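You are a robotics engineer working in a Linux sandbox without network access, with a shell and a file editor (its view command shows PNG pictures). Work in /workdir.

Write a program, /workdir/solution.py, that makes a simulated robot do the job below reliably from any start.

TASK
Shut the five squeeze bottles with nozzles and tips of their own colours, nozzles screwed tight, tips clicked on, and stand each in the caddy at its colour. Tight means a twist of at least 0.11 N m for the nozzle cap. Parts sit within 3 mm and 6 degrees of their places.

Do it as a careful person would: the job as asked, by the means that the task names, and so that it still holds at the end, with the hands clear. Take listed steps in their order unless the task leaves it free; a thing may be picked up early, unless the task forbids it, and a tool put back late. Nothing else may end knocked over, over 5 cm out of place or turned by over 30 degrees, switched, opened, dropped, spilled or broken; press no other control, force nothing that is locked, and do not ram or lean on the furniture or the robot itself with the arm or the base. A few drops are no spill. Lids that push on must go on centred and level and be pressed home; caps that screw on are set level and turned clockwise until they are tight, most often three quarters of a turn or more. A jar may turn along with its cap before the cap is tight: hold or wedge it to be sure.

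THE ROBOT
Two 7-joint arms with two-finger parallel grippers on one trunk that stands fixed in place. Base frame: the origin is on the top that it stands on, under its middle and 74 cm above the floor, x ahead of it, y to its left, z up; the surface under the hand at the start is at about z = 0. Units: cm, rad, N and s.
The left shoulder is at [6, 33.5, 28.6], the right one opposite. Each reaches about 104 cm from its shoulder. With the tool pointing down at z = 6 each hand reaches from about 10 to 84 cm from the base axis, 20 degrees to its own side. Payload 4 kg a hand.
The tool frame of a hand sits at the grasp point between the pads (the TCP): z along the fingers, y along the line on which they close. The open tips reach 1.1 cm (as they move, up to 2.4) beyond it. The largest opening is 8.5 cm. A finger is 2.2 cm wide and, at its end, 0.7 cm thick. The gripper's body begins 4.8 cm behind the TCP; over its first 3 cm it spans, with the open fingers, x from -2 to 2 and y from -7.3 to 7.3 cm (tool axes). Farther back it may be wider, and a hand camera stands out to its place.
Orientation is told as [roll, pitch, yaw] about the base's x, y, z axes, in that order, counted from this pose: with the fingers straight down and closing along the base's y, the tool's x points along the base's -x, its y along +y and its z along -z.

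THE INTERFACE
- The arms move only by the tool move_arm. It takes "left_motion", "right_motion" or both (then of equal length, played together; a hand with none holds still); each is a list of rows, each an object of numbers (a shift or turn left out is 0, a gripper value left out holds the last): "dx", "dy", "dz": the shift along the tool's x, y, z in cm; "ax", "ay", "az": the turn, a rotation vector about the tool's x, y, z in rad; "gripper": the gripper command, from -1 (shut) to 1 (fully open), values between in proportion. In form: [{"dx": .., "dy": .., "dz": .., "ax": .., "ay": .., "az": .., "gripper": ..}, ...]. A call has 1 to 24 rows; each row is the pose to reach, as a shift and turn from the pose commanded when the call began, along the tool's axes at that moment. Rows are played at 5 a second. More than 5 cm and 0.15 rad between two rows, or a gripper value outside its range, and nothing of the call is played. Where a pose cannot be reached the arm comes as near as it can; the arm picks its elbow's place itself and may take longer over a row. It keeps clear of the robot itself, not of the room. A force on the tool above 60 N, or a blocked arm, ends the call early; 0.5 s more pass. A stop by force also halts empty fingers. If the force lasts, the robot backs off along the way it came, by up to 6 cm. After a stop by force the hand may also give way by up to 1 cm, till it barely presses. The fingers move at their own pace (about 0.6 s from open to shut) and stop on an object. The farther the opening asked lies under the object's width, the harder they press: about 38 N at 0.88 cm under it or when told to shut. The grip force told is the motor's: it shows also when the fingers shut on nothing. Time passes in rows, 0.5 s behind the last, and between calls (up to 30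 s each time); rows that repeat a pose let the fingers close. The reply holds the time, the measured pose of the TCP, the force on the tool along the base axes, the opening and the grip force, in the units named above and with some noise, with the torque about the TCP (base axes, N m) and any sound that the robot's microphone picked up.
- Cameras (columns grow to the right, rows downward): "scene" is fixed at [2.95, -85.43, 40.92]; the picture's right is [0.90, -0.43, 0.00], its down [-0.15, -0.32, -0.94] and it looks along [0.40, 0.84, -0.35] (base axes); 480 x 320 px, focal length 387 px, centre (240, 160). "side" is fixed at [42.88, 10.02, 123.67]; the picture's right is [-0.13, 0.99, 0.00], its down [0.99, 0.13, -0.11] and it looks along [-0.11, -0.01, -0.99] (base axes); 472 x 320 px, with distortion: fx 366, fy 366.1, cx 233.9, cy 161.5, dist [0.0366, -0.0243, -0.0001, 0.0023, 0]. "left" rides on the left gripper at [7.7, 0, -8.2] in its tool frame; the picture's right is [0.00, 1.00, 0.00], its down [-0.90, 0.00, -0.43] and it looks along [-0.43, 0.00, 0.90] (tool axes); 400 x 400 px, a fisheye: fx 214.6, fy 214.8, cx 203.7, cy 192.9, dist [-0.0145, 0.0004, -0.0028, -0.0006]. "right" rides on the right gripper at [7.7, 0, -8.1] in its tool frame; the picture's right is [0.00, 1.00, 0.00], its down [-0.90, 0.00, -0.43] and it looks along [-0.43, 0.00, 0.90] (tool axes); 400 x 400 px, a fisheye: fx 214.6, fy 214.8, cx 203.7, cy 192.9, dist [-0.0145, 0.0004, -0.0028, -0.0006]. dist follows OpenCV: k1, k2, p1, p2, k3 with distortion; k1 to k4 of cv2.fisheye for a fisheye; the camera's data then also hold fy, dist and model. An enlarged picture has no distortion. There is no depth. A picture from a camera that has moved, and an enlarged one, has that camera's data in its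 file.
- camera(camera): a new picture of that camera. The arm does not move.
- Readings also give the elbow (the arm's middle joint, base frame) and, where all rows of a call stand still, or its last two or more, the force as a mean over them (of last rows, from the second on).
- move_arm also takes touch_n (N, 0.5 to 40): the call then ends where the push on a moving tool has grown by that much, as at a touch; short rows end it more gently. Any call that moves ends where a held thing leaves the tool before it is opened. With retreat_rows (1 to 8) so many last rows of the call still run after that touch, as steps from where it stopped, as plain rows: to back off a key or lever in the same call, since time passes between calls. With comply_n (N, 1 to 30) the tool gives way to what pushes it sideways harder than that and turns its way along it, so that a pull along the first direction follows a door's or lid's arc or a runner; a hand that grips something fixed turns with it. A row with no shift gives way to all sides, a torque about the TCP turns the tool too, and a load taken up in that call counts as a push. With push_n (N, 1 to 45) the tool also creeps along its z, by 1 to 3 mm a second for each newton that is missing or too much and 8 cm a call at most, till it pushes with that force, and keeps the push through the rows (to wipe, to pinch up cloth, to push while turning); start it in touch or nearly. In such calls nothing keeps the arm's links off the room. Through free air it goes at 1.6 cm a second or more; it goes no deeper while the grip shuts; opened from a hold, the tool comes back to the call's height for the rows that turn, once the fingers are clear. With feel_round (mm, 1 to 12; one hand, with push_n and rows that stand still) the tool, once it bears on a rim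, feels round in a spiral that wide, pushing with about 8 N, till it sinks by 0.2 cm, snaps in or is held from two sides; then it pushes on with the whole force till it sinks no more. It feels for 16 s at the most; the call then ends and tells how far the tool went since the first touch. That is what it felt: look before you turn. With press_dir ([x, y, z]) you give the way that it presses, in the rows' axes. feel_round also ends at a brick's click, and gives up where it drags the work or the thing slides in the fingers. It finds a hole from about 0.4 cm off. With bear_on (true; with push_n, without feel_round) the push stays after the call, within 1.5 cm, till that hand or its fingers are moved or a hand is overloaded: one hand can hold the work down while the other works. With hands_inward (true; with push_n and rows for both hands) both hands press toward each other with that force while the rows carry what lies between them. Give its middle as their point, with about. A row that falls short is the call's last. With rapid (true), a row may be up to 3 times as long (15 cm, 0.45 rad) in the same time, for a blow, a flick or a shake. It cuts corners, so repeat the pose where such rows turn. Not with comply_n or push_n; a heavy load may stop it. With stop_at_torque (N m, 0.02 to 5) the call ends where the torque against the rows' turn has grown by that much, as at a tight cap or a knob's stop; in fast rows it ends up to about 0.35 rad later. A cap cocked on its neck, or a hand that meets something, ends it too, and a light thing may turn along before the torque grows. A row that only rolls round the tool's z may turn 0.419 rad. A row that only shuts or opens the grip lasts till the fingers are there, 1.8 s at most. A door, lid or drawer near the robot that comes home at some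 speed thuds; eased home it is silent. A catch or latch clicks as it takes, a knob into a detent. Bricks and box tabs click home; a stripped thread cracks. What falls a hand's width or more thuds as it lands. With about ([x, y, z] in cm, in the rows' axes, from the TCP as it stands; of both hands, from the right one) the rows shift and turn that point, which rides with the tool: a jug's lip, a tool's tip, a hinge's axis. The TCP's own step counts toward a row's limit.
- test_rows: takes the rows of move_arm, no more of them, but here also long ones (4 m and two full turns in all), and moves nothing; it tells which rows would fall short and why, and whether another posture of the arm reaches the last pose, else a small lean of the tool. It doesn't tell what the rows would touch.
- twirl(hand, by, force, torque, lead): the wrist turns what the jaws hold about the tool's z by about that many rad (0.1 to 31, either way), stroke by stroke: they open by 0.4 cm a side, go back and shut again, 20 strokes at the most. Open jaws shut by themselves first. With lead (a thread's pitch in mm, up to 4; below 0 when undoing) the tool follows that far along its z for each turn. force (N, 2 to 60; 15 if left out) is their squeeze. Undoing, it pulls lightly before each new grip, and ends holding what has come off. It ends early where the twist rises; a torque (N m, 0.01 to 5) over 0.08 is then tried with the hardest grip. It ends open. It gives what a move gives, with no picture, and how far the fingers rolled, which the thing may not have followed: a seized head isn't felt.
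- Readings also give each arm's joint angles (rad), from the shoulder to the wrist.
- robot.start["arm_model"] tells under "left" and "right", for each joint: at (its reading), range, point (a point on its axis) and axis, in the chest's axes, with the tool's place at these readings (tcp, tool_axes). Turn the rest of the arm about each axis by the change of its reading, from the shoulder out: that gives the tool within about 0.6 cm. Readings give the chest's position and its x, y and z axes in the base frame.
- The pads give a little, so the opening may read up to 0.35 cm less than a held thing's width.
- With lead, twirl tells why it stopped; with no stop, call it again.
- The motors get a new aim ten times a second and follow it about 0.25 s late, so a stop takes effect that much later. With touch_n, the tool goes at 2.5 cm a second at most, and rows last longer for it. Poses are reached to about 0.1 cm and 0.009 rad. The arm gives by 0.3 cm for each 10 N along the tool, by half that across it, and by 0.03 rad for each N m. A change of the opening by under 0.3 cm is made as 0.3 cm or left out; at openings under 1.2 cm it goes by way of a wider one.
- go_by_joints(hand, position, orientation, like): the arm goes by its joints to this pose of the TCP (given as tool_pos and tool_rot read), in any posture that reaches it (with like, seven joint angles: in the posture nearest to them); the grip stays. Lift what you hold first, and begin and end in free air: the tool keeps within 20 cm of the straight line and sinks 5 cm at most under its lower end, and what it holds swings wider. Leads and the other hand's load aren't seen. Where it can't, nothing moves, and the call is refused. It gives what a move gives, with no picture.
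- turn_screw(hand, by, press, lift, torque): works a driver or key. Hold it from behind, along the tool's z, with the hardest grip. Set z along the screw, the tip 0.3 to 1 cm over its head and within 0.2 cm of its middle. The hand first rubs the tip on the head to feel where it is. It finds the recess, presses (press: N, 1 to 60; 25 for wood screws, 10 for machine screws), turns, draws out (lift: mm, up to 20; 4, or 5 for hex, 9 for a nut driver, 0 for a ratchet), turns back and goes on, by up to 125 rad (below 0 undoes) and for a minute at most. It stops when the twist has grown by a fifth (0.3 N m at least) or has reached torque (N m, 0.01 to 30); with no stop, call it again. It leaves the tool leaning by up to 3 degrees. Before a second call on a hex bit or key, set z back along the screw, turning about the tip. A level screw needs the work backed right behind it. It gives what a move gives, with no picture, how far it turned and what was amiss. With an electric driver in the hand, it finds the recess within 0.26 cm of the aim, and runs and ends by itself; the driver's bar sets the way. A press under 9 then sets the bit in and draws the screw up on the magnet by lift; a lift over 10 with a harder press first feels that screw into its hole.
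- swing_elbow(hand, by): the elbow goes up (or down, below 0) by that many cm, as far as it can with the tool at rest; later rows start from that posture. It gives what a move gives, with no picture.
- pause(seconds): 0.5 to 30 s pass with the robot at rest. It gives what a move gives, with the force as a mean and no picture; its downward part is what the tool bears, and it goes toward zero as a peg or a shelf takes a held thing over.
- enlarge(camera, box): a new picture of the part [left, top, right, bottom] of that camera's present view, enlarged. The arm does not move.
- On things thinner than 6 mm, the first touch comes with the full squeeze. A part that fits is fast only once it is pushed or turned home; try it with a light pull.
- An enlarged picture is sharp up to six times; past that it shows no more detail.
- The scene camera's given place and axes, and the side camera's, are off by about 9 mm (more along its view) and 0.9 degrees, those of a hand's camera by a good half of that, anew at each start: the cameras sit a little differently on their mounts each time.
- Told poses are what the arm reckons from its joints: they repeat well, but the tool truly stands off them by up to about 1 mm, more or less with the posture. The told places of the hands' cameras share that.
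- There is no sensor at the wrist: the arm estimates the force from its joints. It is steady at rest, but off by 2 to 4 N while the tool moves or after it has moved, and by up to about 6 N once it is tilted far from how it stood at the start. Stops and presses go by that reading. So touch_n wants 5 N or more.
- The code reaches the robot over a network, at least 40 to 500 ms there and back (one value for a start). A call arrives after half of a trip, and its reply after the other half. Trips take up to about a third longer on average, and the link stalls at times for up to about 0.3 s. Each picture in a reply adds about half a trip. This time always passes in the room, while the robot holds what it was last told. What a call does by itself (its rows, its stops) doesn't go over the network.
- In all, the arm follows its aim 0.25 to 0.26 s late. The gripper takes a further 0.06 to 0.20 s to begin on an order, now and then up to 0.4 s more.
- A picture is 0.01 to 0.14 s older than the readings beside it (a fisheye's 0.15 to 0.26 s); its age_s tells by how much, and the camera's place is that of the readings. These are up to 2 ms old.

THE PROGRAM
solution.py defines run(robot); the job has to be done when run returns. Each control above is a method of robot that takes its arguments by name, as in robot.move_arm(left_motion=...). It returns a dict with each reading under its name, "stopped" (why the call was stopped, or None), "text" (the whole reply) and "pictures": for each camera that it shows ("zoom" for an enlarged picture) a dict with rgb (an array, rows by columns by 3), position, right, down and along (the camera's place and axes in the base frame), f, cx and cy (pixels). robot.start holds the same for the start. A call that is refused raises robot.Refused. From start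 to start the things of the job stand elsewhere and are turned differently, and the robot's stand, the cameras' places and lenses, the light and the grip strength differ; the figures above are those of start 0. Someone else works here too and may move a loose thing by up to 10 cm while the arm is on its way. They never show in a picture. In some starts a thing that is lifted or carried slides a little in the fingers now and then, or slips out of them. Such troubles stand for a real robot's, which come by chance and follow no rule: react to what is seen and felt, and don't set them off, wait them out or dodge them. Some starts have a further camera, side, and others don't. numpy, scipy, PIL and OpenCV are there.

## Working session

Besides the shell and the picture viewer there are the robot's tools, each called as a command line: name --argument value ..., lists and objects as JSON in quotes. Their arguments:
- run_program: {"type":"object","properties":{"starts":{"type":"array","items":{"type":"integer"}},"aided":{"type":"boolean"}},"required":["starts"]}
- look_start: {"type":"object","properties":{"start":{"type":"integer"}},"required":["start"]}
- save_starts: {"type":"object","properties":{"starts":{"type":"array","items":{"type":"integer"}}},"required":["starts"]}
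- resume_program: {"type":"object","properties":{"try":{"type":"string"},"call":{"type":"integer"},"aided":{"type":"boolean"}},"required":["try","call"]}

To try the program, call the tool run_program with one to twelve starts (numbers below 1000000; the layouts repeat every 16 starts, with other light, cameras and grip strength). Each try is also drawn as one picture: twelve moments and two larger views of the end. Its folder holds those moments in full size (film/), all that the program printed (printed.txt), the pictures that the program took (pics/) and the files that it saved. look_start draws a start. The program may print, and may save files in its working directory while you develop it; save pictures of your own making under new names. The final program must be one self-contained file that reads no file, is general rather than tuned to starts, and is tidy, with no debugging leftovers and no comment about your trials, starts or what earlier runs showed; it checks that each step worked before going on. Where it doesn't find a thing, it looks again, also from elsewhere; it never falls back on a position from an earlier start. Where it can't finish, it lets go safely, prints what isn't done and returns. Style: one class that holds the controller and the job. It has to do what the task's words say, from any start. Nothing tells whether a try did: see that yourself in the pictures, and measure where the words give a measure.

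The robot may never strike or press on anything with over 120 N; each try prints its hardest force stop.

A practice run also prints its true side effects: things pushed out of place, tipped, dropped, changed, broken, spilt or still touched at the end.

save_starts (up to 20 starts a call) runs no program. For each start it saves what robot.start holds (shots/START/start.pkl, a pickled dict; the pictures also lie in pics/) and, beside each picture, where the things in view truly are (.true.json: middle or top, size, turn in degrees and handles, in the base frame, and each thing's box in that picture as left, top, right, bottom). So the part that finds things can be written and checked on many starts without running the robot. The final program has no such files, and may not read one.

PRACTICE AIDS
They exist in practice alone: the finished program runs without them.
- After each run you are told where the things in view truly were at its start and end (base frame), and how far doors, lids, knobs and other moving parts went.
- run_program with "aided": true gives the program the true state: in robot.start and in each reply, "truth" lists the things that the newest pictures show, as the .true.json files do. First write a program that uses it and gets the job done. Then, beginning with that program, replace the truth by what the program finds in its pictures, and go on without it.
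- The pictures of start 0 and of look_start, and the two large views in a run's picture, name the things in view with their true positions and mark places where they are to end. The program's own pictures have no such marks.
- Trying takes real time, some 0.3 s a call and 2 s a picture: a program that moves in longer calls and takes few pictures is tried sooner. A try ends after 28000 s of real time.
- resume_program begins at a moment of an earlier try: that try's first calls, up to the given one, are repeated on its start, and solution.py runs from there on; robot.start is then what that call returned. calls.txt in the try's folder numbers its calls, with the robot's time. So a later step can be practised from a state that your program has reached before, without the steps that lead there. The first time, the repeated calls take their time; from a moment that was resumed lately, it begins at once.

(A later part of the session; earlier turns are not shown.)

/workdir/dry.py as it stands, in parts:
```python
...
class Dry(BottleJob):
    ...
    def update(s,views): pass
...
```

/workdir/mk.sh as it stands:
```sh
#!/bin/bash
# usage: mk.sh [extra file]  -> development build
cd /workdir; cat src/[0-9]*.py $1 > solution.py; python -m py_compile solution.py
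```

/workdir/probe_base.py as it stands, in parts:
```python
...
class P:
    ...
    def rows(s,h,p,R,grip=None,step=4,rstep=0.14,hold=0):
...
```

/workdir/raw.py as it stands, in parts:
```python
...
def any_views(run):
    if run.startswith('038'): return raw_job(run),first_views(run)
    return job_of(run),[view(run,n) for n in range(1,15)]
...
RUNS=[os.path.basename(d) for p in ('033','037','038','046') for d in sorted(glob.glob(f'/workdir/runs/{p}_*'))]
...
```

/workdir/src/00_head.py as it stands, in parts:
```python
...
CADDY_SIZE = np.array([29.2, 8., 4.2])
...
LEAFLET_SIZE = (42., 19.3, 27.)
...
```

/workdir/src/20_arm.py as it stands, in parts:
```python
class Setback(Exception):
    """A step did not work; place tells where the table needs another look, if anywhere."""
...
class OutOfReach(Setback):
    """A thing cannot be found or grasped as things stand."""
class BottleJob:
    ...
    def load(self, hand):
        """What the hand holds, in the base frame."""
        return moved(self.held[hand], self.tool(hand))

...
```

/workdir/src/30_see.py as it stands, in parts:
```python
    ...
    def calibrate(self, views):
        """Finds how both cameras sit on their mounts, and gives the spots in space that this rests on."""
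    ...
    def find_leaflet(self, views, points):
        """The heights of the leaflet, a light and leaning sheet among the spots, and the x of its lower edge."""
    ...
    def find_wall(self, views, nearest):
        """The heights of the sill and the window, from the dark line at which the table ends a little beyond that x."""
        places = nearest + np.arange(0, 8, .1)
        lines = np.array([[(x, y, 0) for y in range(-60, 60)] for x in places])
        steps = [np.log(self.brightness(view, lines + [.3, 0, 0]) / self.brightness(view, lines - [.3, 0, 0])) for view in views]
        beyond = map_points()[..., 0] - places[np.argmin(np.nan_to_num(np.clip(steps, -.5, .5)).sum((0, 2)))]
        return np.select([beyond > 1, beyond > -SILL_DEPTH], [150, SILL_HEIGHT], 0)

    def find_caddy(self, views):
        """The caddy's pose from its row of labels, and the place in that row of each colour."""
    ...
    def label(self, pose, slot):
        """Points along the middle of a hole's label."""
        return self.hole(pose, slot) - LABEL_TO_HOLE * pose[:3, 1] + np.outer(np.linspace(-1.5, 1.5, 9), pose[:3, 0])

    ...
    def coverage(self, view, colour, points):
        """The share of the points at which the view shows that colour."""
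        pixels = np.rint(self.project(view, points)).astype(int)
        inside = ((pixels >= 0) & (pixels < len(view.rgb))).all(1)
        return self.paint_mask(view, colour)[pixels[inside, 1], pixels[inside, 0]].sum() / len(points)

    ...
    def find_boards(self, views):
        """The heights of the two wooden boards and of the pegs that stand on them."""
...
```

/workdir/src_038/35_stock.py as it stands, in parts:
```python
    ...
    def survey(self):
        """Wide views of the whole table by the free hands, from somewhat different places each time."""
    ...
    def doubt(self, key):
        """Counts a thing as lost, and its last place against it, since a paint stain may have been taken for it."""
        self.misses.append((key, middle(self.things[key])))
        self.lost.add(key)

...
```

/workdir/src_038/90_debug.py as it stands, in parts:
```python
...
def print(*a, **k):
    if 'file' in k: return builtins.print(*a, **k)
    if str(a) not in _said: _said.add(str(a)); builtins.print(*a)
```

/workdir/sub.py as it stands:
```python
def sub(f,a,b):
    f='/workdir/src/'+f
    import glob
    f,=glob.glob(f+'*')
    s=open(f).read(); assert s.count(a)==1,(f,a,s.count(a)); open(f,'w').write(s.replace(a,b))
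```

View /workdir/v/a.png

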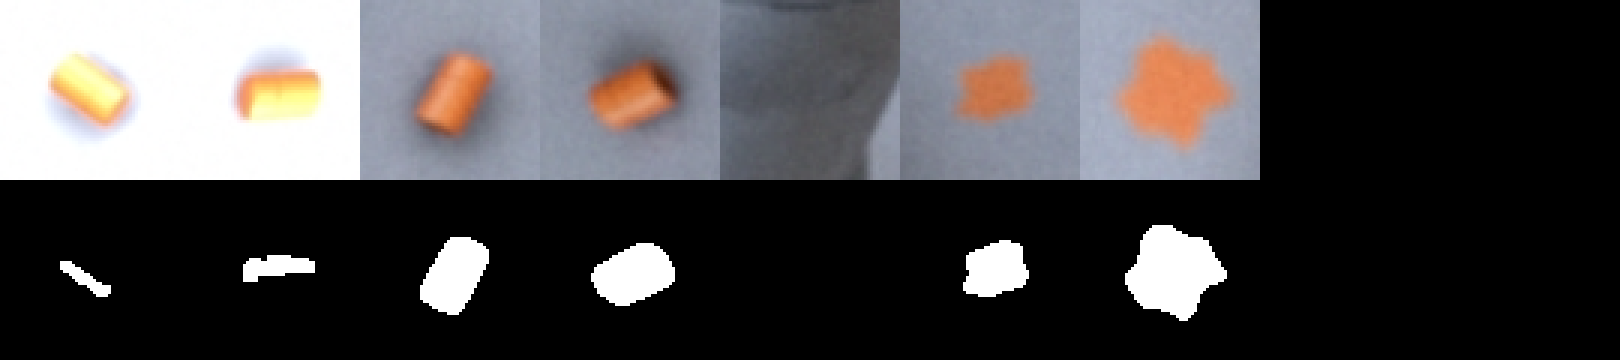

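```bash
cd /workdir && export OMP_NUM_THREADS=1 OPENBLAS_NUM_THREADS=1 && python - <<'E'
from sub import sub
sub('30', "if abs(point[2] - CADDY_SIZE[2]) < .45 and 3 < area < 8]", "if abs(point[2] - CADDY_SIZE[2]) < .9 and 3 < area < 8]")
sub('30', """                order = {labels[k][0]: slots[k] for k in np.flatnonzero(members)}
                if len(order) >= 2 and order.items() <= self.caddy.slots.items() if self.caddy else len(set(order.values())) >= 3:
""", """                if self.caddy:
                    members &= slots == [self.caddy.slots[colour] for colour, _ in labels]
                if len(set(slots[members])) >= (2 if self.caddy else 3):
""")
sub('30', """                    rows.append((rims + .1 * members.sum(), pose, order))
""", """                    rows.append((rims + .1 * members.sum(), pose))
""")
sub('30', """        _, pose, slots = max(rows, key=lambda row: row[0])
        if self.caddy:
            return Record(pose=pose, slots=self.caddy.slots)
        missing = [colour for colour in COLOURS if colour not in slots]

        def seen(colour, slot):
            return sum(self.coverage(view, colour, self.label(pose, slot)) for view in views)

        orders = itertools.permutations([slot for slot in range(-2, 3) if slot not in slots.values()], len(missing))
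        slots.update(zip(missing, max(orders, key=lambda order: sum(map(seen, missing, order)))))
        return Record(pose=pose, slots=slots)
""", """        _, pose = max(rows, key=lambda row: row[0])
        if self.caddy:
            return Record(pose=pose, slots=self.caddy.slots)
        seen = {(colour, slot): sum(self.coverage(view, colour, self.label(pose, slot)) for view in views)
                for colour in COLOURS for slot in range(-2, 3)}
        order = max(itertools.permutations(range(-2, 3)), key=lambda order: sum(map(seen.get, zip(COLOURS, order))))
        return Record(pose=pose, slots=dict(zip(COLOURS, order)))
""")
sub('30', """    def rim_contrast(self, views""", """    def labels_seen(self, views, pose):
        \"\"\"How much of each label the best of the views shows where a caddy at that pose has it.\"\"\"
        return [max((self.coverage(view, colour, self.label(pose, slot)) for view in views), default=0)
                for colour, slot in self.caddy.slots.items()]

    def rim_contrast(self, views""")
sub('35', """        labels = [max((self.coverage(view, colour, self.label(self.caddy.pose, slot)) for view in views), default=0)
                  for colour, slot in self.caddy.slots.items()]
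        try:
            caddy = self.find_caddy(views)
        except Setback:
            caddy = self.caddy if min(labels) > .6 else self.find_caddy(views + self.survey())
""", """        caddy = self.find_caddy(views)
        if not caddy and np.median(self.labels_seen(views, self.caddy.pose)) < .6:
            caddy = self.find_caddy(views + self.survey())
        caddy = caddy or self.caddy
""")
sub('30', """        if not rows:
            raise Setback('the caddy was not found')
""", """        if not rows:
            return None
""")
sub('30', '''"""The caddy's pose from its row of labels, and the place in that row of each colour."""''', '''"""The caddy's pose from its row of labels, and the place in that row of each colour; None if it is not found."""''')
sub('35', """        for attempts_left in (2, 1, 0):
            views += self.survey()
            try:
                leaflet, leaflet_foot = self.find_leaflet(views, self.calibrate(views))
                self.caddy = self.find_caddy(views)
                break
            except Setback:
                if not attempts_left:
                    raise
""", """        for _ in range(3):
            views += self.survey()
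            leaflet = self.find_leaflet(views, self.calibrate(views))
            self.caddy = leaflet and self.find_caddy(views)
            if self.caddy:
                break
        else:
            raise Setback('the leaflet or the caddy was not found')
""")
sub('35', "np.max([leaflet, self.find_wall(views, leaflet_foot + LEAFLET_SIZE[1]), self.find_boards(views)], 0)", "np.max([leaflet.heights, self.find_wall(views, leaflet.foot + LEAFLET_SIZE[1]), self.find_boards(views)], 0)")
sub('30', """            raise Setback('the leaflet was not found')
""", """            return None
""")
sub('30', """        return np.where(sheet, np.clip(behind * slope + .8, 0, height), 0), centre[0] - centre[2] / slope
""", """        return Record(heights=np.where(sheet, np.clip(behind * slope + .8, 0, height), 0), foot=centre[0] - centre[2] / slope)
""")
sub('30', '''"""The heights of the leaflet, a light and leaning sheet among the spots, and the x of its lower edge."""''', '''"""The heights of the leaflet, a light and leaning sheet among the spots, and the x of its foot; None if it is not found."""''')
sub('50', "if contrast.max() < .15 or self.coverage(view, colour, self.label(pose, self.caddy.slots[colour])) < .3:", "if contrast.max() < .15 or max(self.labels_seen([view], pose)) < .3:")
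sub('40', """            raise OutOfReach(f'the {key[1]} {key[0]} cannot be grasped')
""", """            if key[0] == 'tip':
                self.doubt(key)
            raise OutOfReach(f'the {key[1]} {key[0]} cannot be grasped')
""")
sub('50', "            for _ in range(3):\n                for colour in self.order():", "            for _ in range(5):\n                for colour in self.order():")
E
grep -n "find_caddy\|find_leaflet" src/*.py; sed -n '/def find_caddy/,/def hole/p' src/30_see.py; cat dry.py t53.py
```

```text
src/30_see.py:286:    def find_leaflet(self, views, points):
src/30_see.py:324:    def find_caddy(self, views):
src/35_stock.py:69:            leaflet = self.find_leaflet(views, self.calibrate(views))
src/35_stock.py:70:            self.caddy = leaflet and self.find_caddy(views)
src/35_stock.py:165:        caddy = self.find_caddy(views)
src/35_stock.py:167:            caddy = self.find_caddy(views + self.survey())
src/90_debug.py:41:for n in 'make_way choose_grasp examine fit_to_both feel close_on sight_hole find_caddy'.split(): wrap(n, False, 2)
    def find_caddy(self, views):
        """The caddy's pose from its row of labels, and the place in that row of each colour; None if it is not found."""
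        labels = [(colour, point) for colour in COLOURS for point, area, _ in self.spots(views, colour)
                  if abs(point[2] - CADDY_SIZE[2]) < .9 and 3 < area < 8]
        points = np.array([point[:2] for _, point in labels])
        rows = []
            along = unit(b - a)
            for first in range(-2, 2):
                slots = np.rint((points - a) @ along / HOLE_PITCH) + first
                members = (np.linalg.norm(a + np.outer(slots - first, along * HOLE_PITCH) - points, axis=1) < .45) & (np.abs(slots) <= 2)
                if self.caddy:
                    members &= slots == [self.caddy.slots[colour] for colour, _ in labels]
                if len(set(slots[members])) >= (2 if self.caddy else 3):
                    step, origin = np.polyfit(slots[members], points[members], 1)
                    axes = turn(UP * azimuth_of(step))
                    pose = pose_of([*origin, 0] + axes[:, 1] * (LABEL_TO_HOLE - HOLE_TO_MIDDLE), axes)
                    rims = sum(self.rim_contrast(views, self.hole(pose, slot)) for slot in range(-2, 3))
                    rows.append((rims + .1 * members.sum(), pose))
        if not rows:
            return None
        _, pose = max(rows, key=lambda row: row[0])
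        if self.caddy:
            return Record(pose=pose, slots=self.caddy.slots)
        seen = {(colour, slot): sum(self.coverage(view, colour, self.label(pose, slot)) for view in views)
                for colour in COLOURS for slot in range(-2, 3)}
        order = max(itertools.permutations(range(-2, 3)), key=lambda order: sum(map(seen.get, zip(COLOURS, order))))
        return Record(pose=pose, slots=dict(zip(COLOURS, order)))

    @staticmethod
    def hole(pose, slot):
"""Dry run of the job with perception stubbed: python dry.py RUN [seed]"""
from dev import *
import os, collections
class Dry(BottleJob):
    def close_view(s,*a): return None
    def wide_view(s,*a): return None
    def examine(s,thing,views): return thing
    def check_load(s,hand): pass
    def fit_to_both(s,things,*a): return things
    def sight_hole(s,*a): return True
    def sits_on(s,*a): return False
    def take_stock(s,place): s.look_around(s.caddy.pose[:3,3]+4*UP,25,44)
    def update(s,views): pass
    def look_at_work(s):
        b=s.load('left')
        return s.load('right') if s.held['right'] else b.mounted and taken_apart(b)[1]
    def close_on(s,hand,*w): s.grip(hand,min(w)); return True
    def feel(s,hand,pose,step=.3):
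        s.move(hand,pose,3); s.snapped=s.held['left'] is None and s.opening(hand)<.1; return 0
    def screw_on(s):
        s.grasp_top(True,True); s.grip('right',4.6); s.go('right',backed(s.tool('right'),13)); s.held['left'].mounted=[TIGHT_NOZZLE]
    def press_tip(s,colour):
        key='bottle',colour
        f=lambda hand,held: held.axis[2]<-.99
        if not s.approach(HANDS,key,f): return s.rearrange(HANDS,key,f)
        s.things[key].mounted[-1]=CLICKED_TIP
    def rearrange(s,hands,key,suits):
        s.notes.append(f'R:{key[0][0]}-{key[1]}')
        if os.environ.get('V'): print('rearrange',key,s.things[key].base,s.things[key].axis,'at work',s.at_work,flush=True)
        if s.notes.count(s.notes[-1])==4: pickle.dump({k:v for k,v in vars(s).items() if k not in ('robot','first_look','swollen')},open('stuck.pkl','wb'))
        return super().rearrange(hands,key,suits)
    def relocate(s,key,h):
        r=super().relocate(key,h)
        if r and s.notes[-1]!=f'R:{key[0][0]}-{key[1]}': s.notes.append(f'UNBLOCK:{key[0][0]}-{key[1]}')
        return r
    def order(s):
        r=super().order(); s.notes.append('/'.join(c[:2] for c in r)); return r
    def make_way(s,*a):
        r=super().make_way(*a); s.count['park' if r else 'NOPARK']+=1; return r
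    def way(s,hand,goal,gap):
        t=time.process_time(); r=super().way(hand,goal,gap); s.count['NOWAY' if not r else 'via' if len(r)>2 else 'direct']+=1
        if not r and os.environ.get('V'): print([[(round(s.headroom(s.outside(hand,q)[0],1.2,.1),1),round(s.headroom(s.outside(hand,q)[1],6,5.1),1)) for q in s.raised(hand,e,gap)] for e in (s.joints(hand),goal)],'noway',hand,gap,s.joints(hand),goal,s.tool(hand)[:3,3],s.forward(hand,goal)[0][:3,3],s.tool(OTHER[hand])[:3,3])
        return r
def scatter(j,seed):
    rng=np.random.default_rng(seed); old=j.things; j.things={}; j.lost=set(); j.redraw()
    for kind in SHAPES:
        for colour in COLOURS:
            for _ in range(9999):
                lo,hi=((3,3),(43,70)) if kind=='bottle' else ((10,-60),(60,22))
                p=np.r_[rng.uniform(lo,hi),0]; up=rng.random()<(.65 if kind=='bottle' else .05)
                axis=(UP if kind=='bottle' or rng.random()<.5 else -UP) if up else heading(rng.uniform(0,7))
                if kind=='nozzle' and not up and rng.random()<.15: axis=unit(axis-.49*UP)
                t=thing_of(kind,colour,p,axis); P=surface(t,.3); H=np.maximum(j.heights,j.stand)
                near=H[cells((P[::3,None]+(1.2 if kind=='bottle' else .7)*CIRCLE[::9]).reshape(-1,3))]; under=H[cells(P)]
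                if near.max()<1 and np.ptp(under)==0:
                    t.base[2]+=under[0]-lowest(t); j.things[kind,colour]=t; j.redraw(); break
def dry(run,seed=None):
    j=fresh(run); j.__class__=Dry; j.notes=[]; j.count=collections.Counter(); t=time.process_time()
    if seed is not None: scatter(j,seed)
    for h in HANDS: j.robot.put(h,j.joints(h))
    j.first_look=lambda: None
    import io; out=io.StringIO()
    with contextlib.redirect_stdout(sys.stdout if os.environ.get('V') else out): j.run()
    lines=collections.Counter(out.getvalue().splitlines())
    print(run,seed,'cpu %.0f gap %.1f'%(time.process_time()-t,j.robot.mingap),dict(j.count),' '.join(j.notes[:12]),'|','; '.join(f'{k} x{n}' if n>1 else k for k,n in lines.items())[:500].replace('all five bottles are shut and stand in the caddy','OK'),flush=True)
    return j
RUNS=[r for r in sorted(os.listdir('runs')) if os.path.exists(f'runs/{r}/room.pkl') and glob.glob(f'runs/{r}/views/state*')]
if __name__=='__main__':
    for a in sys.argv[1:]:
        if a.startswith('s'): dry([r for r in RUNS if r<'033'][int(a[1:])%len([r for r in RUNS if r<'033'])],int(a[1:]))
        else: dry([r for r in RUNS if r.endswith('start'+a)][-1])
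from t50 import *
P,K=pickle.load(open('pairs.pkl','rb'))
LEE={'hand':(.1,.1,.015),'bare':(.04,.2,.04),'top':(.04,.2,.04),'part':(.04,.2,.015)}
def one(a):
    (run,n),k=a; j=job_of(run); V=[view(run,n),view(run,n+1)]; j.lens_error=V[0].lens; h=V[0].held
    b=h['right' if k=='hand' else 'left']; rest=[h['right']] if k=='part' else []; lee=[LEE[k]]+[(.2,.2,.03)]*len(rest)
    r,sh=j.track([b]+rest,V,lee,.04 if k=='hand' else .12,(1.2,2.2)); e=err(r[0],V)+[sh]
    if k=='top':
        r,sh=j.track(taken_apart(r[0]),V,[(.04,.2,.015),(.2,.2,.03)],.12,(1.2,2.2)); e=err(r[0],V)+[sh]
    return e
if __name__=='__main__':
    A=[(p,k) for p,k in zip(P,K) if not (p[0]=='037_start41' and 113<p[1]<220)]
    with Pool(2) as pool: R=np.array(pool.map(one,A,8))
    for k in LEE:
        m=np.array([a[1]==k for a in A]); print(k,m.sum(),np.percentile(R[m,:3],[50,90,99,100],0).T.round(2).tolist(),np.percentile(R[m,3],[0,5,50]).round(2))
    for a,e in zip(A,R):
        if e[0]>.3 or e[1]>.5 or e[2]>3: print(a,e)
```

```bash
cd /workdir && export OMP_NUM_THREADS=1 OPENBLAS_NUM_THREADS=1 && cat > t64.py <<'E'
from raw import *
for run in RUNS[int(sys.argv[1])::2]:
    j,V=any_views(run); j.lens_error,P=pickle.load(open(f'runs/{run}/cal.pkl','rb'))
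    c=j.find_caddy(V); old=pickle.load(open(f'ref/{run}.pkl','rb'))[2] if os.path.exists(f'ref/{run}.pkl') else None
    j.caddy=c; c2=j.find_caddy(V[7:8]+V[12:])
    print(run,old and ('%.2f'%np.abs(c.pose-old.pose).max(),c.slots==old.slots),c2 and '%.2f'%np.abs(c.pose-c2.pose).max(),np.array(j.labels_seen(V,c.pose)),flush=True)
E
(python t64.py 0 > o1 2>&1 &  python t64.py 1 > o2 2>&1; wait); cat o1 o2
```

```text
033_start0 ('0.00', True) 0.09 [1. 1. 1. 1. 1.]
033_start10 ('0.00', True) 0.14 [1. 1. 1. 1. 1.]
033_start13 ('0.00', True) 0.04 [1. 1. 1. 1. 1.]
033_start3 ('0.00', True) 0.01 [1. 1. 1. 1. 1.]
033_start5 ('0.00', True) 0.31 [1. 1. 1. 1. 1.]
033_start8 ('0.00', True) 0.06 [1. 1. 1. 1. 1.]
037_start14 ('0.00', True) 0.07 [1. 1. 1. 1. 1.]
037_start16 ('0.00', True) 0.09 [1. 1. 1. 1. 1.]
037_start19 ('0.00', True) 0.04 [1. 1. 1. 1. 1.]
037_start25 ('0.00', True) 0.06 [1. 1. 1. 1. 1.]
037_start30 ('0.00', True) 0.06 [1. 1. 1. 1. 1.]
037_start41 ('0.00', True) 0.04 [1. 1. 1. 1. 1.]
038_start2000 ('0.00', True) 0.08 [1. 1. 1. 1. 1.]
038_start2002 ('0.00', True) 0.06 [1. 1. 1. 1. 1.]
038_start2004 ('0.00', True) 0.05 [1. 1. 1. 1. 1.]
038_start2006 ('0.00', True) 0.10 [1. 1. 1. 1. 1.]
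038_start2008 ('0.00', True) 0.05 [1. 1. 1. 1. 1.]
038_start2010 ('0.00', True) 0.02 [1. 1. 1. 1. 1.]
046_start3006 ('0.00', True) 0.05 [1. 1. 1. 1. 1.]
046_start3040 ('0.00', True) 0.05 [1. 1. 1. 1. 1.]
046_start3056 ('0.00', True) 0.05 [1. 1. 1. 1. 1.]
046_start3069 ('0.00', True) 0.05 [1. 1. 1. 1. 1.]
046_start3077 ('0.00', True) 0.11 [1. 1. 1. 1. 1.]
046_start3082 ('0.00', True) 0.04 [1. 1. 1. 1. 1.]
033_start1 ('0.00', True) 0.11 [1. 1. 1. 1. 1.]
033_start11 ('0.00', True) 0.07 [1. 1. 1. 1. 1.]
033_start2 ('0.00', True) 0.05 [1. 1. 1. 1. 1.]
033_start4 ('0.00', True) 0.06 [1. 1. 1. 1. 1.]
033_start7 ('0.00', True) 0.18 [1. 1. 1. 1. 1.]
033_start9 ('0.00', True) 0.06 [1. 1. 1. 1. 1.]
037_start15 ('0.00', True) 0.08 [1. 1. 1. 1. 1.]
037_start17 ('0.00', True) 0.03 [1. 1. 1. 1. 1.]
037_start22 ('0.00', True) 0.08 [1. 1. 1. 1. 1.]
037_start28 ('0.00', True) 0.05 [1. 1. 1. 1. 1.]
037_start31 ('0.00', True) 0.23 [1. 1. 1. 1. 1.]
037_start44 ('0.00', True) 0.06 [1. 1. 1. 1. 1.]
038_start2001 ('0.00', True) 0.09 [1. 1. 1. 1. 1.]
038_start2003 ('0.00', True) 0.02 [1. 1. 1. 1. 1.]
038_start2005 ('0.00', True) 0.20 [1. 1. 1. 1. 1.]
038_start2007 ('0.00', True) 0.20 [1. 1. 1. 1. 1.]
038_start2009 ('0.00', True) 0.02 [1. 1. 1. 1. 1.]
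038_start2011 ('0.00', True) 0.06 [1. 1. 1. 1. 1.]
046_start3031 ('0.00', True) 0.02 [1. 1. 1. 1. 1.]
046_start3044 ('0.00', True) 0.03 [1. 1. 1. 1. 1.]
046_start3064 ('0.00', True) 0.09 [1. 1. 1. 1. 1.]
046_start3073 None 0.13 [1. 1. 1. 1. 1.]
046_start3081 ('0.00', True) 0.01 [1. 1. 1. 1. 1.]
046_start3085 ('0.00', True) 0.07 [1. 1. 1. 1. 1.]
```

```bash
cd /workdir && export OMP_NUM_THREADS=1 OPENBLAS_NUM_THREADS=1 && cat o53.txt | head -20; timeout 560 python t53.py 2>&1 | tail -20
```

```text
hand 206 [[0.09, 0.15, 0.19, 0.21], [0.14, 0.26, 0.32, 0.33], [0.37, 0.8, 1.26, 3.26]] [0.6  0.69 0.8 ]
bare 106 [[0.07, 0.13, 0.2, 0.21], [0.13, 0.26, 0.31, 0.32], [0.53, 1.23, 1.75, 2.03]] [0.58 0.66 0.8 ]
top 607 [[0.06, 0.11, 0.16, 0.17], [0.11, 0.25, 0.38, 0.46], [0.4, 0.95, 1.54, 2.11]] [0.59 0.71 0.84]
part 489 [[0.07, 0.13, 0.2, 0.26], [0.14, 0.25, 0.35, 0.39], [0.48, 1.23, 2.53, 5.77]] [0.64 0.69 0.78]
(('033_start9', 71), 'hand') [0.19 0.11 3.26 0.72]
(('037_start25', 77), 'part') [0.15 0.27 3.12 0.77]
(('037_start41', 269), 'part') [0.24 0.29 5.43 0.71]
(('037_start41', 271), 'part') [0.22 0.24 5.77 0.72]
```

```bash
cd /workdir && export OMP_NUM_THREADS=1 OPENBLAS_NUM_THREADS=1 && wc -l o53.txt; ./mk.sh && (nohup python t53.py > o53b.txt 2>&1 &) ; sleep 5; tail -5 solution.py
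```

```text
8 o53.txt
import builtins
_said = set()
def print(*a, **k):
    if 'file' in k: return builtins.print(*a, **k)
    if str(a) not in _said: _said.add(str(a)); builtins.print(*a)
```

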